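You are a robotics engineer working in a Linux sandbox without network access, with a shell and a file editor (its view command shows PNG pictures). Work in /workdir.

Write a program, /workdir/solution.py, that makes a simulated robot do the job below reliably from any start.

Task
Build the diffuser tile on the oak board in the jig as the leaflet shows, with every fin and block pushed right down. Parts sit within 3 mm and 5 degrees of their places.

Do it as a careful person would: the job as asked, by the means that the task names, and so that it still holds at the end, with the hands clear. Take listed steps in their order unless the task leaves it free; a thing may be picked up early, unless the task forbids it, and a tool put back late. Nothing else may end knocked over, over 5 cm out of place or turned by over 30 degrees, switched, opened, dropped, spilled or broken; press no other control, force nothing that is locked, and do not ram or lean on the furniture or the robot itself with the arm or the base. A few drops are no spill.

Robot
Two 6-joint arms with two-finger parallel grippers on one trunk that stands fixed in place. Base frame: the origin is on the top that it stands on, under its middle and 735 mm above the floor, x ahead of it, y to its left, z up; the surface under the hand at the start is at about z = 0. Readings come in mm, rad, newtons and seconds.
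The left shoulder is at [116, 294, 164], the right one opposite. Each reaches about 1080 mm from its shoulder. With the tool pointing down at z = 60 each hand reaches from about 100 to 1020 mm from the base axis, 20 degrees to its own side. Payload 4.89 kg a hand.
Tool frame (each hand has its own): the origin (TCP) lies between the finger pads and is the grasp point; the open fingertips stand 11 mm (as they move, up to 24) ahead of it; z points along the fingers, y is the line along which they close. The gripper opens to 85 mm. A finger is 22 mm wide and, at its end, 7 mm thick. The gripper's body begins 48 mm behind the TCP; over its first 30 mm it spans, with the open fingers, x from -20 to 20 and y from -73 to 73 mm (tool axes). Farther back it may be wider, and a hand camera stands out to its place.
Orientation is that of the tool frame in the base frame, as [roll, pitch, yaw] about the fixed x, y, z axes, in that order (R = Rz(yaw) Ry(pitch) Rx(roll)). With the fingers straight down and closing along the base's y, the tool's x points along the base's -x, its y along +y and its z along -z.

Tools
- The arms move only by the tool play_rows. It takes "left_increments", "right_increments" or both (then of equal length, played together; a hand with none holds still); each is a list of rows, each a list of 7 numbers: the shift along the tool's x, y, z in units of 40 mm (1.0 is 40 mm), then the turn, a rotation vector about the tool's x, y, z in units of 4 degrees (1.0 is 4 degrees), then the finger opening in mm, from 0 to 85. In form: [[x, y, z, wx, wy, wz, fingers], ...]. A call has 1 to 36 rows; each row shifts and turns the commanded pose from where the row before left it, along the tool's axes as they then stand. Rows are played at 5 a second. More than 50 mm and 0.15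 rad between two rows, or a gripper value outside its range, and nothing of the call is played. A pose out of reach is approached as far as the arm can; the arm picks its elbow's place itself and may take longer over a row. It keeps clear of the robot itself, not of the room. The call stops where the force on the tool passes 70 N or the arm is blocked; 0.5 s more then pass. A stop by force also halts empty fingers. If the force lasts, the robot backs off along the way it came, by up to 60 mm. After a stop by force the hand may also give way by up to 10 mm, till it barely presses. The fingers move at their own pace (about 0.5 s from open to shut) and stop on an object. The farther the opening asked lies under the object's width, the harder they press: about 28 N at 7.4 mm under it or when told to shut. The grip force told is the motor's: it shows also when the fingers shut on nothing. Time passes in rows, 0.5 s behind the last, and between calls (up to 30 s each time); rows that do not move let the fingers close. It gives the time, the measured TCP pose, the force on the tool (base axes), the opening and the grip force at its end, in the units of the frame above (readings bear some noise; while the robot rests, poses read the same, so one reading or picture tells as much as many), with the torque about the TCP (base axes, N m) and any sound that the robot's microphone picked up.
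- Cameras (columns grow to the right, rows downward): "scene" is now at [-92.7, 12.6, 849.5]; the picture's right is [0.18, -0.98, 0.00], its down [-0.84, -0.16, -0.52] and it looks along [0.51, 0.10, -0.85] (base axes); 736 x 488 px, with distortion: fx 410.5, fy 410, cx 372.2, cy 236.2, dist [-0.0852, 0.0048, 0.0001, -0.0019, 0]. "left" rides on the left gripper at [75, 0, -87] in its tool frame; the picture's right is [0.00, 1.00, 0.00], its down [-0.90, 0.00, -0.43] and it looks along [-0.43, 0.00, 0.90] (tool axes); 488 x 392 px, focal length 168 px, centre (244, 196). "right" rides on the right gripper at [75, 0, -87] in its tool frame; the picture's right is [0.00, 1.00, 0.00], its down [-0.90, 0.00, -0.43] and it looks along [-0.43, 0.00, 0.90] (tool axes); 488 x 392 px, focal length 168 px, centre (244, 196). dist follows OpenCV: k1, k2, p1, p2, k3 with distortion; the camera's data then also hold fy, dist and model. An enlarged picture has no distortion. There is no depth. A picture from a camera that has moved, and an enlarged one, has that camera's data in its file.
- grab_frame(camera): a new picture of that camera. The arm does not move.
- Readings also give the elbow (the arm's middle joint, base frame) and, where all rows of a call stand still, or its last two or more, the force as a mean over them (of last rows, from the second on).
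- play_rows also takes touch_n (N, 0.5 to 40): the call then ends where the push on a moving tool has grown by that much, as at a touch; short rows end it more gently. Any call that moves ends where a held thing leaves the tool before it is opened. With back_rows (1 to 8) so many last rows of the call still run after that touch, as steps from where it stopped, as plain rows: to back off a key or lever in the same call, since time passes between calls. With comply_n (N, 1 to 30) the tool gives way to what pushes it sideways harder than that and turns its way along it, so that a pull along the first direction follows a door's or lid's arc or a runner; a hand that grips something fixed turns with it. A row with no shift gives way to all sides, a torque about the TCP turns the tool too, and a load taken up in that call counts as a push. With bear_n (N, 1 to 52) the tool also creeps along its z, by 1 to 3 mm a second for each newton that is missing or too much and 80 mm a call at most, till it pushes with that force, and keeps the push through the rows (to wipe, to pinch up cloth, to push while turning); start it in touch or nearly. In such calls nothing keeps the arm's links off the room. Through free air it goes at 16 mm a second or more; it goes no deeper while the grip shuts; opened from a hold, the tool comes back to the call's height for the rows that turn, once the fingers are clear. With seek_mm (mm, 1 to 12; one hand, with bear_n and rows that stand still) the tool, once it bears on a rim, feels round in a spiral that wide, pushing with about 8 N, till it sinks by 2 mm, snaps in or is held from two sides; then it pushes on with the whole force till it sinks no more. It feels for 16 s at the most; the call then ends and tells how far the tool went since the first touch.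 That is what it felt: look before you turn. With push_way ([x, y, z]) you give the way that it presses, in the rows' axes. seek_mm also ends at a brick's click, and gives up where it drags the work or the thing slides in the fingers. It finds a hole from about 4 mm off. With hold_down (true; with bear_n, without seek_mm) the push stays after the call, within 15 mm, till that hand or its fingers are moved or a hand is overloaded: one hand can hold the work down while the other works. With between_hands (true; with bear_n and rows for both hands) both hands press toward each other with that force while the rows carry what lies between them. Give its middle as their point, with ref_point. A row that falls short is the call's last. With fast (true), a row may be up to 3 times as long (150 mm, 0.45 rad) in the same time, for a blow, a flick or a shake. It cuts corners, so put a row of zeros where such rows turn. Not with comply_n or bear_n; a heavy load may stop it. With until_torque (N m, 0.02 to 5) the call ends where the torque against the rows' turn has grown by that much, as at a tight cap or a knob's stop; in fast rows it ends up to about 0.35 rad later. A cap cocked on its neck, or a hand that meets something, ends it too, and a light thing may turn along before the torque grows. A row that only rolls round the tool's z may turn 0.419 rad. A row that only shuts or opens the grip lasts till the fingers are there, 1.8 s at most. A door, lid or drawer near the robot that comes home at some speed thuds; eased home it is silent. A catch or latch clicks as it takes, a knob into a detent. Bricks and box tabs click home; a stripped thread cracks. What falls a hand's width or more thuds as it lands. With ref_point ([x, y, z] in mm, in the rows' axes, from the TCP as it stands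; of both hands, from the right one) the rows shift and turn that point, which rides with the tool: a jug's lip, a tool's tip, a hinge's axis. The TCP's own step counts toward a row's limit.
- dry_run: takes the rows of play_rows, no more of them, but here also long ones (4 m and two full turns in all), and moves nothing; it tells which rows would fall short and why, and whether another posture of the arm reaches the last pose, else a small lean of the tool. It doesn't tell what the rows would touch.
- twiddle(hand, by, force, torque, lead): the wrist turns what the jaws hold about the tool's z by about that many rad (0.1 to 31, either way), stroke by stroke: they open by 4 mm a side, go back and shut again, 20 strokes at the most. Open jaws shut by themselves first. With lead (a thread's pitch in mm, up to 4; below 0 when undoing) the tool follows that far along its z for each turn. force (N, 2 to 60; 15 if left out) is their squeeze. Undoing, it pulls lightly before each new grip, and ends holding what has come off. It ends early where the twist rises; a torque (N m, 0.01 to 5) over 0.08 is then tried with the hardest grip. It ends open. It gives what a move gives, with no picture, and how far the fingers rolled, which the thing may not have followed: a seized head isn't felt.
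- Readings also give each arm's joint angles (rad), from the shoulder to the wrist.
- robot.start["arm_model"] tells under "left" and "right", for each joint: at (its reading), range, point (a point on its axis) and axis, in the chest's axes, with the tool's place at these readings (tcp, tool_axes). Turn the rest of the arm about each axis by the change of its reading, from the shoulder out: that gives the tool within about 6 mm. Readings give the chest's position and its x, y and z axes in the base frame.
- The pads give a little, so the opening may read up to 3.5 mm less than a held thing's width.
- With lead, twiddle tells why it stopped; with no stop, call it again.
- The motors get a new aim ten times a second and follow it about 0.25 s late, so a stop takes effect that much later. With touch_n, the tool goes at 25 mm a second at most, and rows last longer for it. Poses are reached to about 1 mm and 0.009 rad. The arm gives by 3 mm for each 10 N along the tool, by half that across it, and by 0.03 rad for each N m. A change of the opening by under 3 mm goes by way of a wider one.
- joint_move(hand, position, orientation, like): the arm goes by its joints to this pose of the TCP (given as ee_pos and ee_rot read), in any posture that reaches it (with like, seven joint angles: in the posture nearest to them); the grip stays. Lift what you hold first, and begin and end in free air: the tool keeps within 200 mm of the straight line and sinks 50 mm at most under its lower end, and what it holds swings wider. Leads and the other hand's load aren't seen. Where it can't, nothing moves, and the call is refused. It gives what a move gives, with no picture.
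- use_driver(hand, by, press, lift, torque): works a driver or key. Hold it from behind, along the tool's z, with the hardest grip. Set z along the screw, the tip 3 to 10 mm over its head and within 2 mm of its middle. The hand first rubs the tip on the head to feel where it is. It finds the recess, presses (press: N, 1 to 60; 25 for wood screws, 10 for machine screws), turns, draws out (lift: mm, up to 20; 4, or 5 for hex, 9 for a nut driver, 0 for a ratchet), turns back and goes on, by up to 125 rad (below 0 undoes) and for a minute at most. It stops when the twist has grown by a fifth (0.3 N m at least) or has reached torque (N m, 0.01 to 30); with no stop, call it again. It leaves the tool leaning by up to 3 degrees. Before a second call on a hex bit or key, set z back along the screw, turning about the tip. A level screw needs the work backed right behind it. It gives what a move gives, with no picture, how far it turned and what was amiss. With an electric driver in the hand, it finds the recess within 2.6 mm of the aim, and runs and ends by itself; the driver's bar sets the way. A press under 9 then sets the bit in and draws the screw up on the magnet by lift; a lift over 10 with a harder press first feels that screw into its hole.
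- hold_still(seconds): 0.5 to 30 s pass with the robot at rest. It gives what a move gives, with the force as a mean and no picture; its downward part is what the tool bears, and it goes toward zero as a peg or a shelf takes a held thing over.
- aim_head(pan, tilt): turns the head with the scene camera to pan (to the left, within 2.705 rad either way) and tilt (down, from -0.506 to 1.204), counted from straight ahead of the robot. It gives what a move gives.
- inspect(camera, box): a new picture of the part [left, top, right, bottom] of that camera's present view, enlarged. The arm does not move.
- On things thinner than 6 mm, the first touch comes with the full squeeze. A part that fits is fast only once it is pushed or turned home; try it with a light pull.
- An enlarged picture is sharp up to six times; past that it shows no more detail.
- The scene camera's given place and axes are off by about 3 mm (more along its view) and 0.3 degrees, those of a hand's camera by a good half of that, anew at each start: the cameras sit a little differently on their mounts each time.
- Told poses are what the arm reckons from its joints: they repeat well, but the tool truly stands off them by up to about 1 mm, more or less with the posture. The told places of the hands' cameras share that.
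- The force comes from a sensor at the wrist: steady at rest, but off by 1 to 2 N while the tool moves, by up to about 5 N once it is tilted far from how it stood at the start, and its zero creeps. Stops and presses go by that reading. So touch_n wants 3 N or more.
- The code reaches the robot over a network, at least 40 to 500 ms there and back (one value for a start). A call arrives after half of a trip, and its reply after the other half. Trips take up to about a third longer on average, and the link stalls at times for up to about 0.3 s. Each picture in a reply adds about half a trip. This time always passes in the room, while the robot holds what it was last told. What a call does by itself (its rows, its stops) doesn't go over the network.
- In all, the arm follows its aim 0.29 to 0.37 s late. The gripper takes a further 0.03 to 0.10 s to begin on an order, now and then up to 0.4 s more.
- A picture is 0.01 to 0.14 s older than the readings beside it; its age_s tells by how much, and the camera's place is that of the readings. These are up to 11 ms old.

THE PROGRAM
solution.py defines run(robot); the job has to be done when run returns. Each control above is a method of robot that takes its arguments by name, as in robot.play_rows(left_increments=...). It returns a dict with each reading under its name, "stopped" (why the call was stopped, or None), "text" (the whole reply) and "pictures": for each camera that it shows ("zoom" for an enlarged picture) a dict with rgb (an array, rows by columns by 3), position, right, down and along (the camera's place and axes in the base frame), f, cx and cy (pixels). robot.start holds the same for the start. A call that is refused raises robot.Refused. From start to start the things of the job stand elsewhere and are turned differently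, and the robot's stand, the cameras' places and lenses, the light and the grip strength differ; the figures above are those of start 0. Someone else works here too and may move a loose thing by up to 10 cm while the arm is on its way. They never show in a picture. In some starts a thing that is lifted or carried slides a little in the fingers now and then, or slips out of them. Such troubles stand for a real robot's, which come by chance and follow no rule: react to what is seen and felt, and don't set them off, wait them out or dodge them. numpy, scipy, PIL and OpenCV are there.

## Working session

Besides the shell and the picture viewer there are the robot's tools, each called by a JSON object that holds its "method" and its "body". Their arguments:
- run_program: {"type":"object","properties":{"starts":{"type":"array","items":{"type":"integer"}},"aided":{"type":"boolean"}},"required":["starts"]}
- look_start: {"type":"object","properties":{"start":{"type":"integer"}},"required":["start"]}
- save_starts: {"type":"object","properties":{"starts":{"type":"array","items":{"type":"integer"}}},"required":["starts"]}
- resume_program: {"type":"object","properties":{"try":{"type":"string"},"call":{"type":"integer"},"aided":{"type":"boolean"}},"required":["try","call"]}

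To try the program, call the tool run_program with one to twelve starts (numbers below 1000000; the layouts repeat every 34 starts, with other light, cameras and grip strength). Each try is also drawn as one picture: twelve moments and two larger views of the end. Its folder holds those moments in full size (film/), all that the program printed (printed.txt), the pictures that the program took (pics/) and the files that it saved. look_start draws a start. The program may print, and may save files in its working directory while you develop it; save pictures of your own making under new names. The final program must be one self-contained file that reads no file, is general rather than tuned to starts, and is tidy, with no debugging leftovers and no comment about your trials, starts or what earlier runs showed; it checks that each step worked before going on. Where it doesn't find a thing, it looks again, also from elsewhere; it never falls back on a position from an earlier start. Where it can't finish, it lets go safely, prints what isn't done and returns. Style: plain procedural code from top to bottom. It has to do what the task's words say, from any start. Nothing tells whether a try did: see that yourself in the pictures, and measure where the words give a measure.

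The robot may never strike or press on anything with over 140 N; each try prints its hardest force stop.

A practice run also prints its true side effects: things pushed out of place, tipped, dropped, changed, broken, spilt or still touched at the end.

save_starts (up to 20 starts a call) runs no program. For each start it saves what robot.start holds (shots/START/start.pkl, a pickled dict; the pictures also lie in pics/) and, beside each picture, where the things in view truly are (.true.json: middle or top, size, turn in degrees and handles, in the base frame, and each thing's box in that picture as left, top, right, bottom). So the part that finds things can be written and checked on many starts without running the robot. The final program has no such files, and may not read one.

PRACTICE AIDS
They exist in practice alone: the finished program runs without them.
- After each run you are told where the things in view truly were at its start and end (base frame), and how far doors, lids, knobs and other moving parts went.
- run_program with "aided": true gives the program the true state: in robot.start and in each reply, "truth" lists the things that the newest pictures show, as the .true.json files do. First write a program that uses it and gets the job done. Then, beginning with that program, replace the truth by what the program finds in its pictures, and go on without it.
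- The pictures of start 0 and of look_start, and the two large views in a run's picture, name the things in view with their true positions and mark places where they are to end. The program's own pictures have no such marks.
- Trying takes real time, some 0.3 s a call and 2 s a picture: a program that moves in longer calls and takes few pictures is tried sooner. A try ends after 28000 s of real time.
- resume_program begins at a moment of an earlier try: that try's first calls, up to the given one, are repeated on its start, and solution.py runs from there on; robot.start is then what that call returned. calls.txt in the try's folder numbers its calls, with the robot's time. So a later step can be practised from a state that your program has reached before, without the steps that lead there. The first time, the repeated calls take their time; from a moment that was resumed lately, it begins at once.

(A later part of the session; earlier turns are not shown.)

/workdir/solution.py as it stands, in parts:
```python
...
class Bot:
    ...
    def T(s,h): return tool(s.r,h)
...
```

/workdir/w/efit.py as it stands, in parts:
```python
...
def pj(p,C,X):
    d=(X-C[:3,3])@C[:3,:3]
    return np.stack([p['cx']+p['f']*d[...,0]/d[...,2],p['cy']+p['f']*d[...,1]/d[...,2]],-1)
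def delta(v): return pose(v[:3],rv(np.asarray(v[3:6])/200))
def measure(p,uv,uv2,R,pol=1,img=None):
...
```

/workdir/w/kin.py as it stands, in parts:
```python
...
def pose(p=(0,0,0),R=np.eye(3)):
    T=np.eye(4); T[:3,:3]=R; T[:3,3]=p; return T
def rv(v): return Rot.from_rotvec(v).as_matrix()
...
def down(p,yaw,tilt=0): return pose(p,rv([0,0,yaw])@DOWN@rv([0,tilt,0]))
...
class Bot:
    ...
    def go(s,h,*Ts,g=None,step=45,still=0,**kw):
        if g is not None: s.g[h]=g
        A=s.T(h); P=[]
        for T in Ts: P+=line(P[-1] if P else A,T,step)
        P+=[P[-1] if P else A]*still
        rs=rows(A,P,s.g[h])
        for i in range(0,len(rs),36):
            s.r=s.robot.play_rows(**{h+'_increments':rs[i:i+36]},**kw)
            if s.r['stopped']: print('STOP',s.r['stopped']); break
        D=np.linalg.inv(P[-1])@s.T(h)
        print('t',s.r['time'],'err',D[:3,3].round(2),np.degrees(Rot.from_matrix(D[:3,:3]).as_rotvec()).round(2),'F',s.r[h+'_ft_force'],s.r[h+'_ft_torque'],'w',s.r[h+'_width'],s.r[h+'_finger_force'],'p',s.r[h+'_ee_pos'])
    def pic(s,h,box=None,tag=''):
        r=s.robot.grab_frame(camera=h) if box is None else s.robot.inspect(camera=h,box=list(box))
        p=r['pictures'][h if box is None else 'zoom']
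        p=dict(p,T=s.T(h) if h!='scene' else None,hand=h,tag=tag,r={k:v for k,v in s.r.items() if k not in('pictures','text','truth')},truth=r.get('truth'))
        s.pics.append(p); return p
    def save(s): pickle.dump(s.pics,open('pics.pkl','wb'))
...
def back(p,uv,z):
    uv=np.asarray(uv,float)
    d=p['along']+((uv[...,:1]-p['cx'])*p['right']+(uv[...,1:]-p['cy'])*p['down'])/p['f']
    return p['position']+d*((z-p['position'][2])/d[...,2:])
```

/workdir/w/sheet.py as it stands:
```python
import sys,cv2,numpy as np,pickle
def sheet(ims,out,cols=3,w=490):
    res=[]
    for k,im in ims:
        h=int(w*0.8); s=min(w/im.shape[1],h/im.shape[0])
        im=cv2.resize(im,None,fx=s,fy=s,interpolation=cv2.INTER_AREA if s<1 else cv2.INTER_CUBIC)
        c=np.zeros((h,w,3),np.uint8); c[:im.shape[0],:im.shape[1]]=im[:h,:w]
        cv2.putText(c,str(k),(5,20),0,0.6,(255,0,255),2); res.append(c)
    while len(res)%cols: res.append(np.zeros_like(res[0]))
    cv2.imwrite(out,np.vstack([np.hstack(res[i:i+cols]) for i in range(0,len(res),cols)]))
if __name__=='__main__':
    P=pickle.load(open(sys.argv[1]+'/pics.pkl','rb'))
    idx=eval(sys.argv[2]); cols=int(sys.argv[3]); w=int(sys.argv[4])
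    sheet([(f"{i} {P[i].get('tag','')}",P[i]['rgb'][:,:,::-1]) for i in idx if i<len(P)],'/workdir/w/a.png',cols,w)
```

```bash
cd /workdir/w; cat > exp1.py <<'E'
from scipy.optimize import least_squares
np.set_printoptions(precision=2,suppress=True,linewidth=160)
MOUNT=pose([75,0,-86.6],np.array([[0,-0.9026,-0.4305],[1,0,0],[0,-0.4305,0.9026]]))
def calib(V,c,yaw):
    def model(x):
        A=[];B=[]
        for k in range(4):
            y=(k-1.5)*47; cc=np.array([[-84,y-3.45],[84,y-3.45],[84,y+3.45],[-84,y+3.45],[-84,y-3.45]])
            for j in range(4):
                for t in (np.linspace(0.05,0.95,14) if j%2==0 else np.linspace(0.35,0.65,3)):
                    A.append(cc[j]+(cc[j+1]-cc[j])*t); B.append(cc[j]+(cc[j+1]-cc[j])*(t+0.01))
        return np.c_[A,np.zeros(len(A))],np.c_[B,np.zeros(len(A))]
    A0,B0=model(0)
    W=lambda x,A:A@rv([0,0,x[3]/100]).T+x[:3]
    x=np.r_[c,yaw*100,np.zeros(6)]
    for R in (16,12,8,5,3,3):
        M=[measure(p,pj(p,p['T']@MOUNT@delta(x[4:]),W(x,A0)),pj(p,p['T']@MOUNT@delta(x[4:]),W(x,B0)),R,1) for p in V]
        def res(x,full=False):
            o=[((pj(p,p['T']@MOUNT@delta(x[4:]),W(x,A0))-q)*n).sum(1)[ok] for p,(q,n,ok) in zip(V,M)]
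            return o if full else np.concatenate(o+[x[4:]*0.2,[(x[2]-c[2])*0.5]])
        x=least_squares(res,x,loss='soft_l1',f_scale=R/6).x
    print('calib',x,[round(float(np.median(np.abs(o))),2) for o in res(x,True)])
    return pose(x[:3],rv([0,0,x[3]/100])),MOUNT@delta(x[4:])
def do_calib(b,h,c,yaw,yaws):
    V=[]
    for y in yaws:
        b.go(h,down([c[0],c[1],140],np.radians(y)),still=1)
        V.append(b.pic(h,[114,50,374,259],'cal'))
    return calib(V,np.r_[c,16],yaw)
E
python3 - <<'E'
from kin import *
d=pickle.load(open(f'../shots/0/start.pkl','rb'))
p=d['pictures']['scene']
X=back(p,[[361,166],[435,170],[431,231],[350,223]],16); print(X,X.mean(0),np.degrees(np.arctan2(*(X[0]+X[1]-X[2]-X[3])[1::-1])))
E
cd ..; (cat w/kin.py; grep -v "^from kin" w/efit.py; cat w/exp1.py) > w/lib1.py; cp w/lib1.py solution.py; cat >> solution.py <<'E'
def run(robot):
    b=Bot(robot); h='left'
    b.go('right',down([500,-100,480],0),down([400,-400,480],0))
    b.go(h,down([560,200,300],0))
    B,M=do_calib(b,h,[548,70],np.radians(4),[-135+4,-45+4,45+4,135+4])
    print(B.tolist(),M.tolist())
    b.go(h,down([548,70,140],1))
    y=np.radians(-26)
    b.go(h,down([771,176,150],y)); b.pic(h,[114,50,374,259],'rack')
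    b.go(h,down([771,176,110],y),g=28); b.pic(h,[114,30,374,239],'rack')
    b.go(h,down([771,176,52],y),step=10,touch_n=10); b.pic(h,[114,30,374,239],'down')
    b.go(h,g=0,still=4)
    b.pic(h,[114,30,374,239],'grip')
    b.go(h,down([771,176,120],y),step=15)
    b.pic(h,None,'held'); b.pic(h,[114,70,374,279],'held'); b.pic(h,[194,80,294,160],'held'); b.pic(h,[194,160,294,240],'held')
    b.go(h,B@down([0,70.5,80],0))
    b.pic(h,[114,70,374,279],'held'); b.pic(h,[194,80,294,160],'held')
    b.pic('scene',[330,120,450,240],'scene')
    b.pic('right',None)
    b.save()
E
```

```text
[[621.25010354 176.21751616  16.        ]
 [643.56698795 -18.9801921   16.        ]
 [451.31276159 -29.53021708  16.        ]
 [438.11015847 166.59877242  16.        ]] [538.56000289  73.57646985  16.        ] 3.0753683420937286
```

```bash
cd /workdir; sed -i 's/\[548,70\]/[538.5,73.5]/; s/down(\[548,70,140\],1)/down([538,73,140],1)/; s/np.radians(4),/np.radians(3.2),/' solution.py
```

```text
(no output)
```

{"method": "run_program", "body": {"starts": [0], "aided": true}}

```text
start 0: the program ran to its end; ended at 47 s after 29 calls; force stops 0; side effects: df low0 is still touched; picture: runs/008_start0/film.png
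truly, at the start (base frame, mm): birch fin middle [771.0, 176.0, 29.0], turned 154.0 degrees; walnut fin middle [388.0, 212.0, 26.0], turned -83.0 degrees; birch fin middle [755.0, 144.0, 29.0], turned 154.0 degrees; walnut fin middle [352.0, 208.0, 26.0], turned -83.0 degrees; birch fin middle [739.0, 111.0, 29.0], turned 154.0 degrees; walnut fin middle [317.0, 204.0, 26.0], turned -83.0 degrees; birch fin middle [723.0, 79.0, 29.0], turned 154.0 degrees; walnut fin middle [281.0, 199.0, 26.0], turned -83.0 degrees; medium teal block middle [221.0, 59.0, 23.0], turned -174.0 degrees; short yellow block middle [839.0, 258.0, 13.0], turned 172.0 degrees; tall red block middle [93.0, 92.0, 32.0], turned 149.0 degrees; short yellow block middle [940.0, 16.0, 13.0], turned 172.0 degrees; tall red block middle [301.0, 37.0, 32.0], turned 171.0 degrees; medium teal block middle [140.0, -23.0, 23.0], turned -171.0 degrees; tall red block middle [908.0, 93.0, 32.0], turned -148.0 degrees; medium teal block middle [202.0, 150.0, 23.0], turned 144.0 degrees
truly, at the end (base frame, mm): birch fin middle [530.0, 145.0, 73.0], turned 180.0 degrees; walnut fin middle [388.0, 212.0, 26.0], turned -83.0 degrees; birch fin middle [755.0, 144.0, 29.0], turned 154.0 degrees; walnut fin middle [352.0, 208.0, 26.0], turned -83.0 degrees; birch fin middle [739.0, 111.0, 29.0], turned 154.0 degrees; walnut fin middle [317.0, 204.0, 26.0], turned -83.0 degrees; birch fin middle [723.0, 79.0, 29.0], turned 154.0 degrees; walnut fin middle [281.0, 199.0, 26.0], turned -83.0 degrees; medium teal block middle [221.0, 59.0, 23.0], turned -174.0 degrees; short yellow block middle [839.0, 258.0, 13.0], turned 172.0 degrees; tall red block middle [93.0, 92.0, 32.0], turned 149.0 degrees; short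 yellow block middle [940.0, 16.0, 13.0], turned 172.0 degrees; tall red block middle [301.0, 37.0, 32.0], turned 171.0 degrees; medium teal block middle [140.0, -23.0, 23.0], turned -171.0 degrees; tall red block middle [908.0, 93.0, 32.0], turned -148.0 degrees; medium teal block middle [202.0, 150.0, 23.0], turned 144.0 degrees
t 3.6 err [-0.2  0.4 -0.2] [-0.32 -0.11 -0.03] F [1.6, 0.8, 0.2] [-0.13, 0.24, 0.01] w 85.1 0.0 p [400.2, -399.6, 480.2]
t 6.2 err [ 0.5 -1.   0.3] [-0.21 -0.    0.03] F [0.4, -0.3, 0.1] [0.03, 0.06, -0.01] w 85.1 0.1 p [559.5, 199.0, 299.7]
t 10.8 err [0.14 0.01 0.  ] [ 0.2  -0.29 -0.39] F [-0.2, 0.2, 0.1] [-0.02, -0.02, 0.01] w 85.1 0.1 p [538.6, 73.6, 140.0]
t 14.8 err [0.13 0.15 0.1 ] [-0.09 -0.06  0.4 ] F [0.4, 0.3, 0.2] [-0.02, 0.06, -0.02] w 85.1 0.0 p [538.5, 73.7, 139.9]
t 18.8 err [-0.23  0.2   0.  ] [ 0.09 -0.11 -0.02] F [-0.3, -0.1, 0.7] [0.0, -0.03, 0.01] w 85.1 0.2 p [538.5, 73.8, 140.0]
t 22.8 err [-0.12 -0.29 -0.3 ] [ 0.03 -0.11  0.02] F [0.1, -0.2, 0.1] [0.03, 0.01, 0.0] w 85.1 0.0 p [538.6, 73.8, 140.3]
calib [530.22  75.06  16.14  -0.13   0.24  -0.83   2.04  -0.27  -0.03   0.39] [0.18, 0.12, 0.15, 0.14]
[[0.9999991800469555, 0.0012805879182574988, 0.0, 530.2234270576341], [-0.0012805879182574988, 0.9999991800469555, -0.0, 75.06499542556244], [-0.0, 0.0, 0.9999999999999999, 16.144904705058295], [0.0, 0.0, 0.0, 1.0]] [[-0.0018517248167212693, -0.9020265018936786, -0.43169638751865463, 74.8682010403743], [0.9999980427854097, -0.001971104682357912, -0.00017079719250997154, 0.24238748808633778], [-0.000696855176701985, -0.4316958588655864, 0.902028386377705, -84.40660235713798], [0.0, 0.0, 0.0, 1.0]]
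t 26.5 err [0.33 0.14 0.  ] [0.21 0.23 0.14] F [-0.4, -0.5, 0.3] [0.08, -0.04, -0.01] w 85.1 0.0 p [537.7, 72.8, 140.0]
t 29.8 err [ 0.66  0.9  -0.4 ] [ 0.21  0.23 -0.18] F [-0.4, -0.4, 0.1] [0.07, -0.06, -0.02] w 85.1 0.0 p [770.8, 177.1, 150.4]
t 32.0 err [-0.35 -0.5   0.1 ] [-0.32 -0.29 -0.18] F [0.0, -0.1, 0.3] [0.02, 0.01, 0.0] w 28.4 0.0 p [771.1, 175.4, 109.9]
t 35.8 err [-0.    0.45  0.  ] [-0.03 -0.    0.1 ] F [0.4, -0.2, 0.9] [0.05, 0.05, 0.01] w 28.4 0.0 p [771.2, 176.4, 52.0]
t 38.4 err [ 0.   0.  -0.2] [-0. -0. -0.] F [-0.3, -0.6, 0.8] [0.09, -0.05, 0.0] w 5.9 27.0 p [771.2, 176.4, 52.2]
t 40.8 err [ 0.27  0.09 -0.1 ] [-0.03 -0.    0.1 ] F [0.1, -0.5, -0.5] [0.1, 0.01, -0.01] w 5.9 26.3 p [770.8, 176.2, 120.1]
t 44.7 err [ 0.21 -0.77 -0.26] [0.09 0.11 0.13] F [0.0, 0.2, -0.5] [0.0, 0.01, 0.01] w 5.9 27.0 p [530.1, 144.8, 96.4]
```

```bash
cd /workdir; python3 w/sheet.py runs/008_start0 "[1,4,5,6,7,9,10,11,14]" 3 490; grep calib -A1 runs/008_start0/printed.txt; tail -3 runs/008_start0/calls.txt
```

```text
calib [530.22  75.06  16.14  -0.13   0.24  -0.83   2.04  -0.27  -0.03   0.39] [0.18, 0.12, 0.15, 0.14]
[[0.9999991800469555, 0.0012805879182574988, 0.0, 530.2234270576341], [-0.0012805879182574988, 0.9999991800469555, -0.0, 75.06499542556244], [-0.0, 0.0, 0.9999999999999999, 16.144904705058295], [0.0, 0.0, 0.0, 1.0]] [[-0.0018517248167212693, -0.9020265018936786, -0.43169638751865463, 74.8682010403743], [0.9999980427854097, -0.001971104682357912, -0.00017079719250997154, 0.24238748808633778], [-0.000696855176701985, -0.4316958588655864, 0.902028386377705, -84.40660235713798], [0.0, 0.0, 0.0, 1.0]]
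27 45.4 s inspect
28 45.8 s inspect
29 46.3 s grab_frame
```

View /workdir/w/a.png

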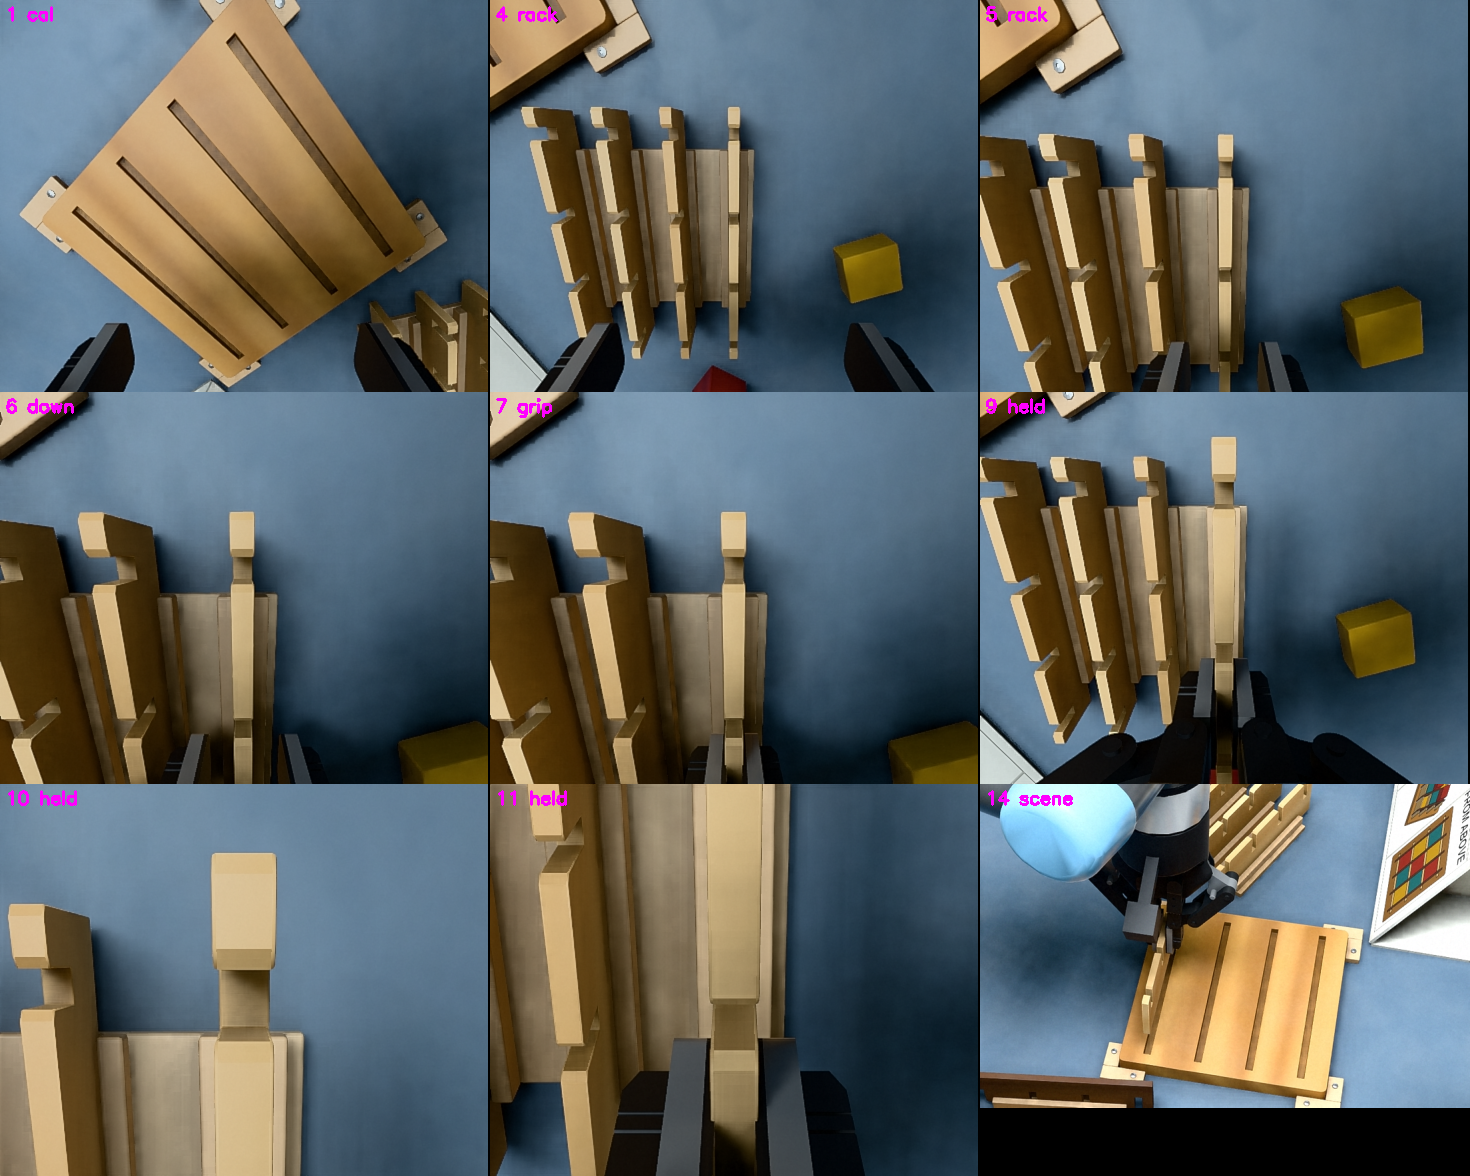

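```bash
cd /workdir; cp w/lib1.py solution.py; cat >> solution.py <<'E'
def run(robot):
    b=Bot(robot); h='left'; b.r=robot.hold_still(seconds=0.5); b.g[h]=0
    B=pose([530.22,75.06,16.14],rv([0,0,-0.0013])); G=down([0,0,46.2],0)
    Gv=B@pose([0,70.5,0])
    def fin(tag):
        F=np.linalg.inv(Gv)@b.T(h)@np.linalg.inv(G)
        print('  ',tag,'fin',F[:3,3],np.degrees(Rot.from_matrix(F[:3,:3]).as_rotvec()),b.r['stopped'])
    b.go(h,Gv@pose([0,3,5])@G); b.go(h,Gv@pose([0,3,-8])@G,step=2,touch_n=6); fin('rim'); print(b.r['text'])
    b.go(h,still=3); fin('rest')
    for dy in (0,0.6,-0.6,1.2):
        b.go(h,Gv@pose([0,dy,5])@G);  b.go(h,Gv@pose([0,dy,4])@G); fin('above')
        b.go(h,Gv@pose([0,dy,-12])@G,step=2,touch_n=8); fin(f'straight {dy}')
        b.go(h,b.T(h)@pose([0,0,-10]),step=5)
    # vertex first
    def V(x,y,z,roll,pitch,e):
        R=rv([0,0,np.radians(e[2])])@rv([0,np.radians(pitch),0])@rv([-np.radians(roll),0,0])
        return Gv@pose([e[0],e[1],0])@pose([x,y,z],R)@pose([-83.5,-3,0])@G
    for e in ((0,0,0),(1,1,0.5),(-1,-1,-0.5),(1,-1,-0.5),(-1,1,0.5)):
        b.go(h,V(81,0.5,4,15,3,e))
        b.go(h,V(81,0.5,-2,15,3,e),step=3); fin('v1')
        b.go(h,V(81,4.5,-3.5,15,3,e),V(81,4,-4,0,3,e),V(85,3,-4,0,3,e),step=2); fin('v2')
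        b.go(h,V(85,3,-4,0,1.5,e),V(85,3,-4,0,0,e),step=2); fin('v3')
        b.go(h,V(83.5,3,-12,0,0,e),step=2,touch_n=10); fin(f'vertex {e}')
        b.go(h,b.T(h)@pose([0,0,-15]),step=5)
        b.pic(h,[194,80,294,160],'held')
    b.save()
E
```

```text
(no output)
```

{"method": "resume_program", "body": {"try": "runs/008_start0", "call": 29, "aided": true}}

```text
start 0: the program ran to its end; ended at 136 s after 55 calls; force stops 0; side effects: df low0 is still touched; picture: runs/009_start0/film.png
truly, at the start (base frame, mm): birch fin middle [771.0, 176.0, 29.0], turned 154.0 degrees; walnut fin middle [388.0, 212.0, 26.0], turned -83.0 degrees; birch fin middle [755.0, 144.0, 29.0], turned 154.0 degrees; walnut fin middle [352.0, 208.0, 26.0], turned -83.0 degrees; birch fin middle [739.0, 111.0, 29.0], turned 154.0 degrees; walnut fin middle [317.0, 204.0, 26.0], turned -83.0 degrees; birch fin middle [723.0, 79.0, 29.0], turned 154.0 degrees; walnut fin middle [281.0, 199.0, 26.0], turned -83.0 degrees; medium teal block middle [221.0, 59.0, 23.0], turned -174.0 degrees; short yellow block middle [839.0, 258.0, 13.0], turned 172.0 degrees; tall red block middle [93.0, 92.0, 32.0], turned 149.0 degrees; short yellow block middle [940.0, 16.0, 13.0], turned 172.0 degrees; tall red block middle [301.0, 37.0, 32.0], turned 171.0 degrees; medium teal block middle [140.0, -23.0, 23.0], turned -171.0 degrees; tall red block middle [908.0, 93.0, 32.0], turned -148.0 degrees; medium teal block middle [202.0, 150.0, 23.0], turned 144.0 degrees
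truly, at the end (base frame, mm): birch fin middle [530.0, 146.0, 50.0], turned -179.0 degrees; walnut fin middle [388.0, 212.0, 26.0], turned -83.0 degrees; birch fin middle [755.0, 144.0, 29.0], turned 154.0 degrees; walnut fin middle [352.0, 208.0, 26.0], turned -83.0 degrees; birch fin middle [739.0, 111.0, 29.0], turned 154.0 degrees; walnut fin middle [317.0, 204.0, 26.0], turned -83.0 degrees; birch fin middle [723.0, 79.0, 29.0], turned 154.0 degrees; walnut fin middle [281.0, 199.0, 26.0], turned -83.0 degrees; medium teal block middle [221.0, 59.0, 23.0], turned -174.0 degrees; short yellow block middle [839.0, 258.0, 13.0], turned 172.0 degrees; tall red block middle [93.0, 92.0, 32.0], turned 149.0 degrees; short yellow block middle [940.0, 16.0, 13.0], turned 172.0 degrees; tall red block middle [301.0, 37.0, 32.0], turned 171.0 degrees; medium teal block middle [140.0, -23.0, 23.0], turned -171.0 degrees; tall red block middle [908.0, 93.0, 32.0], turned -148.0 degrees; medium teal block middle [202.0, 150.0, 23.0], turned 144.0 degrees
 154.1, 69.4]
t 115.4 err [-0.42  0.08 -1.55] [ 0.23 -0.51 -0.06] F [-1.4, -0.8, 4.7] [0.19, -0.27, 0.03] w 5.9 27.4 p [531.9, 155.3, 65.3]
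   v1 fin [-0.45 -2.37  4.62] [-15.21   2.55   0.03] None
t 119.0 err [1.56 0.32 1.23] [-0.37  0.04 -0.08] F [-4.0, 0.3, 4.3] [0.08, -0.28, 0.06] w 5.9 26.6 p [533.7, 145.6, 61.5]
   v2 fin [ 0.94  0.37 -0.77] [ 0.39  3.04 -0.43] None
t 120.5 err [ 0.69  0.11 -0.06] [-0.32  0.69  0.15] F [-6.5, 1.2, 3.2] [0.15, 0.1, 0.19] w 5.9 26.8 p [532.1, 145.4, 58.4]
   v3 fin [ 1.24  0.11 -3.94] [ 0.32  0.69 -0.65] None
STOP stopped in row 4 (left hand): the force on the tool changed by as much as was asked; the commanded pose now lies on the row's line, as far along as the tool got
t 122.1 err [-0.71  0.42 -8.06] [0.09 0.69 0.03] F [-2.7, -0.9, 2.3] [0.06, 0.18, 0.07] w 5.9 26.6 p [532.0, 145.7, 58.4]
   vertex (1, -1, -0.5) fin [ 1.13  0.07 -3.94] [-0.09  0.69 -0.53] stopped in row 4 (left hand): the force on the tool changed by as much as was asked; the commanded pose now lies on the row's line, as far along as the tool got
t 123.7 err [-1.75 -1.3   0.98] [-0.   -0.57  0.12] F [-0.1, -0.2, -0.5] [0.03, -0.01, 0.0] w 5.9 26.6 p [533.9, 144.4, 72.4]
t 125.5 err [ 0.16  0.33 -0.65] [ 0.22 -0.31  0.02] F [-1.2, -1.5, 0.0] [0.22, -0.19, 0.04] w 5.9 26.5 p [529.1, 155.9, 70.4]
t 127.0 err [-0.06  0.55 -0.2 ] [ 0.22  0.29 -0.15] F [-0.8, -0.6, 0.3] [0.12, -0.11, 0.04] w 5.9 27.2 p [529.3, 156.0, 63.9]
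   v1 fin [-3.49 -1.71  3.25] [-15.23   3.23   1.  ] None
t 130.4 err [ 0.08 -0.25 -0.05] [-0.32 -0.19  0.05] F [-1.3, 2.0, 0.0] [0.03, -0.08, 0.0] w 5.9 26.3 p [533.3, 145.6, 62.7]
   v2 fin [0.72 0.28 0.42] [0.31 2.81 0.44] None
t 132.1 err [-0.06 -0.23 -0.56] [0.03 0.23 0.33] F [0.0, 0.4, 0.7] [0.12, 0.12, -0.02] w 5.9 26.7 p [530.9, 145.6, 58.9]
   v3 fin [ 0.4   0.01 -3.44] [-0.03  0.23  0.17] None
STOP stopped in row 4 (left hand): the force on the tool changed by as much as was asked; the commanded pose now lies on the row's line, as far along as the tool got
t 133.9 err [-1.56 -0.24 -7.96] [0.03 0.11 0.22] F [-0.4, -0.3, 1.1] [0.07, -0.11, 0.01] w 5.9 26.8 p [530.9, 145.6, 58.3]
   vertex (-1, 1, 0.5) fin [ 0.5   0.01 -4.04] [-0.03  0.11  0.28] stopped in row 4 (left hand): the force on the tool changed by as much as was asked; the commanded pose now lies on the row's line, as far along as the tool got
t 135.6 err [ 0.03  0.09 -0.  ] [-0.06  0.06 -0.46] F [-0.2, -0.3, -0.8] [0.05, -0.04, -0.01] w 5.9 26.7 p [530.9, 145.7, 73.3]
```

```bash
cd /workdir; d=$(ls -d runs/* | tail -1); echo $d; sed -e 's/err.*F \[/F [/; s/ p \[.*//' $d/printed.txt | grep -v "^right\|^chest\|joint\|elbow" | cut -c1-150
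```

```text
runs/009_start0
t 49.1 F [0.1, -0.5, 0.3] [0.08, 0.01, 0.0] w 5.9 27.3
STOP stopped in row 5 (left hand): the force on the tool changed by as much as was asked; the commanded pose now lies on the row's line, as far along 
t 50.8 F [0.4, -1.0, 1.1] [0.14, 0.03, 0.0] w 5.9 26.9
   rim fin [0.38 3.01 2.06] [-0.03 -0.    0.28] stopped in row 5 (left hand): the force on the tool changed by as much as was asked; the commanded pos
time: 50.8
left_ee_pos: [530.7, 148.6, 64.4]
left_ee_rot: [-3.141, 0.0, -3.138]
left_ft_force: [0.4, -1.0, 1.1]
left_ft_torque: [0.14, 0.03, 0.0]
left_width: 5.9
left_finger_force: 26.9
head pan, tilt: [0.185, 1.019]
stopped in row 5 (left hand): the force on the tool changed by as much as was asked; the commanded pose now lies on the row's line, as far along as th
t 52.4 F [0.5, -0.5, 0.4] [0.09, 0.06, 0.01] w 5.9 26.9
   rest fin [0.28 3.01 2.06] [-0.03 -0.    0.28] None
t 53.6 F [-0.5, -0.2, -0.2] [0.04, -0.07, 0.0] w 5.9 26.4
t 54.7 F [0.2, -0.7, -0.8] [0.1, 0.02, -0.01] w 5.9 27.0
   above fin [-0.11  0.37  4.46] [ 0.03 -0.   -0.25] None
STOP stopped in row 8 (left hand): the force on the tool changed by as much as was asked; the commanded pose now lies on the row's line, as far along 
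t 57.1 F [-1.0, -0.4, 1.0] [0.06, -0.15, 0.02] w 5.9 27.0
   straight 0 fin [ 0.19 -0.13 -3.94] [ 0.03 -0.   -0.25] stopped in row 8 (left hand): the force on the tool changed by as much as was asked; the com
t 58.7 F [-0.4, 0.5, -1.1] [-0.06, -0.04, -0.02] w 5.9 26.6
t 59.8 F [-0.5, -0.5, -0.7] [0.09, -0.07, -0.01] w 5.9 26.9
t 61.0 F [-0.7, -0.4, -0.2] [0.05, -0.11, -0.02] w 5.9 26.3
   above fin [0.59 0.46 3.46] [ 0.02 -0.   -0.19] None
STOP stopped in row 8 (left hand): the force on the tool changed by as much as was asked; the commanded pose now lies on the row's line, as far along 
t 63.4 F [-0.8, 0.4, 0.5] [-0.05, -0.16, -0.01] w 5.9 26.4
   straight 0.6 fin [ 0.49  0.02 -3.84] [-0.02 -0.    0.28] stopped in row 8 (left hand): the force on the tool changed by as much as was asked; the c
t 64.9 F [-0.1, -0.2, -0.5] [0.01, -0.01, -0.02] w 5.9 27.0
t 66.1 F [-0.2, -0.8, -0.8] [0.11, -0.02, -0.01] w 5.9 26.6
t 67.2 F [-0.1, -0.4, -0.4] [0.07, 0.0, -0.01] w 5.9 26.8
   above fin [-1.   -1.23  3.26] [ 0.03  0.11 -0.19] None
STOP stopped in row 7 (left hand): the force on the tool changed by as much as was asked; the commanded pose now lies on the row's line, as far along 
t 69.5 F [-1.0, 0.0, 0.5] [0.08, -0.2, -0.06] w 5.9 27.0
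   straight -0.6 fin [ 0.78 -0.28 -3.94] [-0.02 -0.11  0.17] stopped in row 7 (left hand): the force on the tool changed by as much as was asked; the 
t 71.0 F [0.3, -0.6, -1.1] [0.09, 0.05, 0.0] w 5.9 26.5
t 72.2 F [-0.3, -0.8, -0.8] [0.13, -0.05, -0.01] w 5.9 26.7
t 73.4 F [0.1, -0.5, 0.0] [0.07, 0.01, 0.0] w 5.9 26.8
   above fin [-0.01  1.87  3.46] [0.03 0.11 0.28] None
STOP stopped in row 6 (left hand): the force on the tool changed by as much as was asked; the commanded pose now lies on the row's line, as far along 
t 75.5 F [0.0, -0.7, -0.4] [0.1, 0.0, -0.02] w 5.9 26.8
   straight 1.2 fin [-0.1   0.27 -2.64] [-0.09 -0.52  0.17] stopped in row 6 (left hand): the force on the tool changed by as much as was asked; the c
t 76.8 F [-0.1, -0.1, -0.6] [0.02, -0.02, 0.0] w 5.9 26.2
t 78.2 F [-0.6, -0.5, 0.7] [0.1, -0.11, 0.04] w 5.9 26.9
t 79.5 F [-0.8, 0.3, 1.8] [0.13, -0.22, 0.09] w 5.9 26.9
   v1 fin [-1.57 -2.    3.82] [-14.71   2.52   0.67] None
t 83.1 F [-2.3, 0.0, 0.5] [0.09, -0.06, 0.04] w 5.9 26.9
   v2 fin [0.86 0.17 0.34] [-0.09  3.38 -0.01] None
t 84.9 F [-3.7, 0.0, 0.6] [0.17, 0.06, 0.03] w 5.9 27.0
   v3 fin [ 1.4   0.08 -3.94] [-0.21  0.23 -0.02] None
STOP stopped in row 5 (left hand): the force on the tool changed by as much as was asked; the commanded pose now lies on the row's line, as far along 
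t 86.6 F [-0.8, -0.5, 0.8] [0.12, -0.04, 0.01] w 5.9 27.0
   vertex (0, 0, 0) fin [ 1.4  -0.02 -4.14] [-0.21  0.23 -0.02] stopped in row 5 (left hand): the force on the tool changed by as much as was asked; t
t 88.1 F [-1.2, -0.8, -0.8] [0.12, -0.16, -0.02] w 5.9 26.9
t 90.0 F [-0.9, -1.4, -0.1] [0.21, -0.12, 0.02] w 5.9 27.0
t 91.5 F [-1.0, 0.2, 2.7] [0.17, -0.27, 0.11] w 5.9 26.9
   v1 fin [-0.45 -2.61  3.62] [-15.23   2.33   1.23] None
t 95.1 F [-4.9, -1.4, 3.7] [0.05, -0.22, -0.03] w 5.9 27.0
   v2 fin [1.27 0.81 0.35] [0.09 3.5  0.16] None
t 96.9 F [-5.4, 0.6, 4.1] [0.18, 0.05, -0.03] w 5.9 26.3
   v3 fin [ 1.36  0.51 -3.94] [0.09 0.4  0.39] None
STOP stopped in row 5 (left hand): the force on the tool changed by as much as was asked; the commanded pose now lies on the row's line, as far along 
t 98.6 F [-2.4, -2.1, 2.5] [0.07, 0.19, -0.03] w 5.9 27.5
   vertex (1, 1, 0.5) fin [ 1.36  0.52 -3.94] [-0.02  0.29  0.39] stopped in row 5 (left hand): the force on the tool changed by as much as was asked;
t 100.4 F [0.1, -0.5, -0.9] [0.08, 0.03, -0.01] w 5.9 27.3
t 102.2 F [-0.9, -0.7, 0.6] [0.15, -0.13, 0.01] w 5.9 26.1
t 103.7 F [-2.4, -0.8, 4.3] [0.2, -0.42, 0.05] w 5.9 26.8
   v1 fin [-2.26 -2.62  4.64] [-15.26   2.55  -0.02] None
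t 107.3 F [-1.6, 1.3, 0.5] [0.13, -0.13, 0.13] w 5.9 25.9
   v2 fin [-0.53  0.21 -1.26] [ 0.33  3.38 -0.26] None
t 108.8 F [0.4, 1.0, 0.7] [0.1, 0.11, 0.2] w 5.9 26.7
   v3 fin [-0.02 -0.58 -3.14] [ 0.09  0.63 -0.65] None
STOP stopped in row 5 (left hand): the force on the tool changed by as much as was asked; the commanded pose now lies on the row's line, as far along 
t 110.5 F [0.1, -0.5, 0.8] [0.16, 0.06, 0.06] w 5.9 26.6
   vertex (-1, -1, -0.5) fin [ 0.3  -0.52 -4.44] [-0.21  0.12 -0.42] stopped in row 5 (left hand): the force on the tool changed by as much as was ask
t 112.3 F [-0.4, -0.8, -0.6] [0.12, -0.05, -0.02] w 5.9 26.6
t 114.1 F [-1.0, -0.7, 0.3] [0.1, -0.16, 0.04] w 5.9 26.7
t 115.4 F [-1.4, -0.8, 4.7] [0.19, -0.27, 0.03] w 5.9 27.4
   v1 fin [-0.45 -2.37  4.62] [-15.21   2.55   0.03] None
t 119.0 F [-4.0, 0.3, 4.3] [0.08, -0.28, 0.06] w 5.9 26.6
   v2 fin [ 0.94  0.37 -0.77] [ 0.39  3.04 -0.43] None
t 120.5 F [-6.5, 1.2, 3.2] [0.15, 0.1, 0.19] w 5.9 26.8
   v3 fin [ 1.24  0.11 -3.94] [ 0.32  0.69 -0.65] None
STOP stopped in row 4 (left hand): the force on the tool changed by as much as was asked; the commanded pose now lies on the row's line, as far along 
t 122.1 F [-2.7, -0.9, 2.3] [0.06, 0.18, 0.07] w 5.9 26.6
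   vertex (1, -1, -0.5) fin [ 1.13  0.07 -3.94] [-0.09  0.69 -0.53] stopped in row 4 (left hand): the force on the tool changed by as much as was aske
t 123.7 F [-0.1, -0.2, -0.5] [0.03, -0.01, 0.0] w 5.9 26.6
t 125.5 F [-1.2, -1.5, 0.0] [0.22, -0.19, 0.04] w 5.9 26.5
t 127.0 F [-0.8, -0.6, 0.3] [0.12, -0.11, 0.04] w 5.9 27.2
   v1 fin [-3.49 -1.71  3.25] [-15.23   3.23   1.  ] None
t 130.4 F [-1.3, 2.0, 0.0] [0.03, -0.08, 0.0] w 5.9 26.3
   v2 fin [0.72 0.28 0.42] [0.31 2.81 0.44] None
t 132.1 F [0.0, 0.4, 0.7] [0.12, 0.12, -0.02] w 5.9 26.7
   v3 fin [ 0.4   0.01 -3.44] [-0.03  0.23  0.17] None
STOP stopped in row 4 (left hand): the force on the tool changed by as much as was asked; the commanded pose now lies on the row's line, as far along 
t 133.9 F [-0.4, -0.3, 1.1] [0.07, -0.11, 0.01] w 5.9 26.8
   vertex (-1, 1, 0.5) fin [ 0.5   0.01 -4.04] [-0.03  0.11  0.28] stopped in row 4 (left hand): the force on the tool changed by as much as was asked
t 135.6 F [-0.2, -0.3, -0.8] [0.05, -0.04, -0.01] w 5.9 26.7
```

```bash
cd /workdir; sed -i 's/return calib(V,np.r_\[c,16\],yaw)/return calib(V,np.r_[c,18],yaw)/' w/exp1.py; python3 - <<'E'
s=open('/workdir/w/kin.py').read()
s=s.replace("if s.r['stopped']: print('STOP',s.r['stopped']); break","if s.r['stopped']: break")
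i=s.index("        D=np.linalg.inv(P[-1])"); j=s.index("    def pic")
s=s[:i]+s[j:]
open('/workdir/w/kin.py','w').write(s)
E
(cat w/kin.py; grep -v "^from kin" w/efit.py; cat w/exp1.py) > w/lib1.py; cp w/lib1.py solution.py; cat >> solution.py <<'E'
def run(robot):
    b=Bot(robot); h='left'; b.r=robot.hold_still(seconds=0.5); b.g[h]=0
    B=pose([530.22,75.06,18],rv([0,0,-0.0013])); rad=np.radians
    def st(tag,ref):
        F=np.linalg.inv(ref)@b.T(h)
        print(tag,F[:3,3],np.degrees(Rot.from_matrix(F[:3,:3]).as_rotvec()),'F',b.r[h+'_ft_force'],'w',b.r[h+'_width'],'stop' if b.r['stopped'] else '',[k for k in b.r if 'sound' in k or 'hear' in k])
    def ins(T,tag,offs=((0,0),),up=30):
        for dx,dy in offs:
            O=T@pose([dx,dy,0])
            b.go(h,O@pose([0,0,-up])); b.go(h,O@pose([0,0,-up+1])); st(' above',T)
            b.go(h,O@pose([0,0,6]),step=4,touch_n=12); st(tag,T)
    def press(T,tag):
        b.go(h,T@pose([0,0,-8]),g=0,still=2)
        b.go(h,T@pose([0,0,10]),step=2,touch_n=15); st(' press '+tag,T)
        b.go(h,b.T(h)@pose([0,0,-40]))
    def pickfin(x,y,top,yaw):
        b.go(h,down([*b.T(h)[:2,3],150],np.arctan2(-b.T(h)[1,0],-b.T(h)[0,0])),down([x,y,150],yaw),g=28); b.pic(h,[114,50,374,259],'rack')
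        b.go(h,down([x,y,top+10],yaw)); b.go(h,down([x,y,top+4],yaw),step=3)
        b.go(h,g=0,still=3); b.go(h,down([x,y,top+80],yaw),step=20); b.pic(h,[174,75,314,245],'held')
    ins(B@down([0,70.5,40.3],0),'birch',((0,0),),12); b.go(h,g=25,still=2); b.go(h,b.T(h)@pose([0,0,-60]))
    for k,(x,y) in enumerate(((755,144),(739,111),(723,79))):
        pickfin(x,y,52,rad(-26))
        T=B@down([0,23.5-47*k,44],0); b.go(h,T@pose([0,0,-70])); b.pic(h,[174,75,314,245],'heldB')
        ins(T,'birch',(((2.5,0),(0,2.5),(0,0)) if k==0 else ((0,0),)),12); b.go(h,g=25,still=2); b.go(h,b.T(h)@pose([0,0,-60]))
    b.go(h,B@down([0,0,130],0)); b.pic(h,[114,50,374,259],'birch done')
    b.go(h,B@down([0,150,80],rad(-90),-0.5)); b.pic(h,None,'side'); b.pic(h,[174,120,314,230],'side'); b.pic(h,[174,60,314,170],'side')
    b.go(h,down([470,210,70],rad(-173),-0.6)@pose([0,0,-100]) if False else B@down([0,100,150],rad(-90)))
    for k,(x,y) in enumerate(((388,212),(352,208),(317,204),(281,199))):
        pickfin(x,y,46,rad(-83))
        T=B@down([70.5-47*k,0,44],rad(-90)); b.go(h,T@pose([0,0,-70])); b.pic(h,[174,75,314,245],'heldB')
        if k==0: b.pic('scene',[340,150,460,240],'scene')
        ins(T,'walnut',(((2.5,0),(0,2.5),(0,0)) if k==0 else ((0,0),)),28); b.go(h,g=25,still=2); b.go(h,b.T(h)@pose([0,0,-30]))
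        press(B@down([70.5-47*k,0,64],rad(-90)),'walnut')
    b.go(h,B@down([0,0,130],0),g=85); b.pic(h,[114,50,374,259],'walnut done')
    for k,(x,y,H,yaw,cell) in enumerate(((839,258,26,-8,(0,-47)),(221,59,46,-84,(47,-47)),(301,37,64,-9,(-47,-47)))):
        b.go(h,down([*b.T(h)[:2,3],170],0),down([x,y,170],rad(yaw)),g=62); b.pic(h,[144,80,344,240],'block')
        b.go(h,down([x,y,H+9.5],rad(yaw)),step=20); b.pic(h,[144,80,344,260],'block')
        b.go(h,g=0,still=3); b.go(h,down([x,y,170],rad(yaw)),step=20); b.pic(h,[174,140,314,290],'held')
        T=B@down([*cell,max(H+9.5,64.5)],0)
        up=40+H+9.5+6-max(H+9.5,64.5)
        b.go(h,T@pose([0,0,-up-25])); b.pic(h,[174,140,314,290],'heldB')
        ins(T,'block',((2.5,0),(0,2.5),(1.5,1.5),(0,0)),up)
        b.go(h,g=50,still=3); print(b.r['text'][-200:]); b.go(h,b.T(h)@pose([0,0,-40]))
        press(B@down([*cell,H+24],0),'block')
    b.go(h,B@down([0,0,150],0),g=85); b.pic(h,[114,50,374,259],'done')
    b.save()
E
```

```text
(no output)
```

{"method": "resume_program", "body": {"try": "runs/008_start0", "call": 29, "aided": true}}

```text
start 0: the program ran to its end; ended at 380 s after 218 calls; force stops 0; side effects: none; picture: runs/010_start0/film.png
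truly, at the start (base frame, mm): birch fin middle [771.0, 176.0, 29.0], turned 154.0 degrees; walnut fin middle [388.0, 212.0, 26.0], turned -83.0 degrees; birch fin middle [755.0, 144.0, 29.0], turned 154.0 degrees; walnut fin middle [352.0, 208.0, 26.0], turned -83.0 degrees; birch fin middle [739.0, 111.0, 29.0], turned 154.0 degrees; walnut fin middle [317.0, 204.0, 26.0], turned -83.0 degrees; birch fin middle [723.0, 79.0, 29.0], turned 154.0 degrees; walnut fin middle [281.0, 199.0, 26.0], turned -83.0 degrees; medium teal block middle [221.0, 59.0, 23.0], turned -174.0 degrees; short yellow block middle [839.0, 258.0, 13.0], turned 172.0 degrees; tall red block middle [93.0, 92.0, 32.0], turned 149.0 degrees; short yellow block middle [940.0, 16.0, 13.0], turned 172.0 degrees; tall red block middle [301.0, 37.0, 32.0], turned 171.0 degrees; medium teal block middle [140.0, -23.0, 23.0], turned -171.0 degrees; tall red block middle [908.0, 93.0, 32.0], turned -148.0 degrees; medium teal block middle [202.0, 150.0, 23.0], turned 144.0 degrees
truly, at the end (base frame, mm): birch fin middle [530.0, 146.0, 35.0], turned 180.0 degrees; walnut fin middle [600.0, 76.0, 38.0], turned -90.0 degrees; birch fin middle [530.0, 99.0, 35.0], turned 180.0 degrees; walnut fin middle [553.0, 76.0, 38.0], turned -90.0 degrees; birch fin middle [530.0, 52.0, 35.0], turned 180.0 degrees; walnut fin middle [507.0, 76.0, 38.0], turned -89.0 degrees; birch fin middle [723.0, 79.0, 29.0], turned 154.0 degrees; walnut fin middle [459.0, 76.0, 38.0], turned -90.0 degrees; medium teal block middle [577.0, 28.0, 41.0], turned -90.0 degrees; short yellow block middle [533.0, 22.0, 38.0], turned -90.0 degrees; tall red block middle [93.0, 92.0, 32.0], turned 149.0 degrees; short yellow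 block middle [940.0, 16.0, 13.0], turned 172.0 degrees; tall red block middle [484.0, 27.0, 50.0], turned 180.0 degrees; medium teal block middle [140.0, -23.0, 23.0], turned -171.0 degrees; tall red block middle [908.0, 93.0, 32.0], turned -148.0 degrees; medium teal block middle [202.0, 150.0, 23.0], turned 144.0 degrees
2] F [0.0, -0.4, 0.1] w 40.3 stop []
 above [  1.86   2.04 -15.4 ] [-0.21  0.11  0.02] F [0.0, -0.3, -0.3] w 40.3  []
block [  0.76   1.44 -13.9 ] [-0.26 -0.    0.02] F [-0.1, -0.8, 1.1] w 40.3 stop []
 above [ -0.24  -0.36 -15.6 ] [-0.21 -0.    0.02] F [-0.7, -0.6, -0.4] w 40.3  []
block [-0.74  0.24 -6.9 ] [0.21 0.11 0.13] F [-0.3, -0.8, -0.1] w 40.0 stop []
64.1]
left joints allow a turn about the tool's z of: [3.491, -2.443]
chest position: [-0.1, -0.0, 164.1]
chest axes: [[1.0, 0.0, 0.0], [0.0, 1.0, 0.0], [0.0, 0.0, 1.0]]
head pan, tilt: [0.185, 1.019]
 press block [ -0.04   0.44 -13.7 ] [-0.21 -0.11  0.02] F [0.0, -0.2, 2.3] w 0.0 stop []
 above [  2.86  -0.3  -35.6 ] [-0.09  0.29 -0.11] F [-0.2, -0.4, -0.6] w 40.0  []
block [  1.96  -0.6  -29.7 ] [-0.21  0.29 -0.11] F [0.0, 0.2, -0.1] w 40.0 stop []
 above [ -0.44   2.3  -36.7 ] [ 0.38  0.23 -0.05] F [-0.8, -0.1, 0.0] w 40.0  []
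block [-0.44  1.6   2.2 ] [-0.03 -0.11 -0.1 ] F [-2.2, -3.4, 10.0] w 40.0  []
 above [  1.06   2.1  -35.8 ] [-0.03  0.11 -0.11] F [-0.3, -0.8, -0.9] w 40.0  []
block [0.66 0.   2.3 ] [-0.38 -0.29  0.02] F [-0.8, 0.4, 8.9] w 40.0  []
 above [  0.26   0.   -36.1 ] [0.38 0.17 0.13] F [-0.3, -0.3, -0.7] w 40.0  []
block [-0.44 -0.6   2.2 ] [-0.49 -0.11  0.02] F [-2.0, -0.3, 7.5] w 40.0  []
63.9]
left joints allow a turn about the tool's z of: [3.491, -2.618]
chest position: [-0.1, -0.0, 164.1]
chest axes: [[1.0, 0.0, 0.0], [0.0, 1.0, 0.0], [0.0, 0.0, 1.0]]
head pan, tilt: [0.185, 1.019]
 press block [-0.34  0.    0.4 ] [0.21 0.   0.02] F [-0.4, -0.7, 1.2] w 0.0 stop []
 above [  2.66  -0.02 -44.8 ] [0.03 0.29 0.02] F [-0.4, -0.5, -0.5] w 40.0  []
block [ 2.06 -0.22 -0.9 ] [-0.02 -0.    0.02] F [0.4, -0.2, 0.8] w 40.0 stop []
 above [  0.06   2.68 -45.4 ] [-0.02  0.11  0.02] F [0.0, -0.5, -0.4] w 40.0  []
block [-0.44  2.18 -1.  ] [ 0.61 -0.29  0.02] F [-0.6, -2.9, 1.0] w 40.0 stop []
 above [  1.46   1.08 -45.8 ] [-0.03  0.29  0.02] F [-0.3, -1.1, -0.7] w 40.0  []
block [ 1.46  1.18 -1.  ] [-0.09 -0.17  0.02] F [-0.1, -0.3, 1.8] w 40.0 stop []
 above [ -0.24  -0.62 -45.1 ] [ 0.04  0.29 -0.45] F [-0.2, -0.9, -0.8] w 40.0  []
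block [-0.54 -0.82  2.2 ] [ 0.21 -0.23  0.02] F [-1.7, 0.3, 9.9] w 40.0  []
64.0]
left joints allow a turn about the tool's z of: [3.491, -2.443]
chest position: [-0.1, -0.0, 164.1]
chest axes: [[1.0, 0.0, 0.0], [0.0, 1.0, 0.0], [0.0, 0.0, 1.0]]
head pan, tilt: [0.185, 1.019]
 press block [0.06 0.38 0.1 ] [-0.21  0.11  0.02] F [-0.2, -0.4, 0.8] w 0.0 stop []
```

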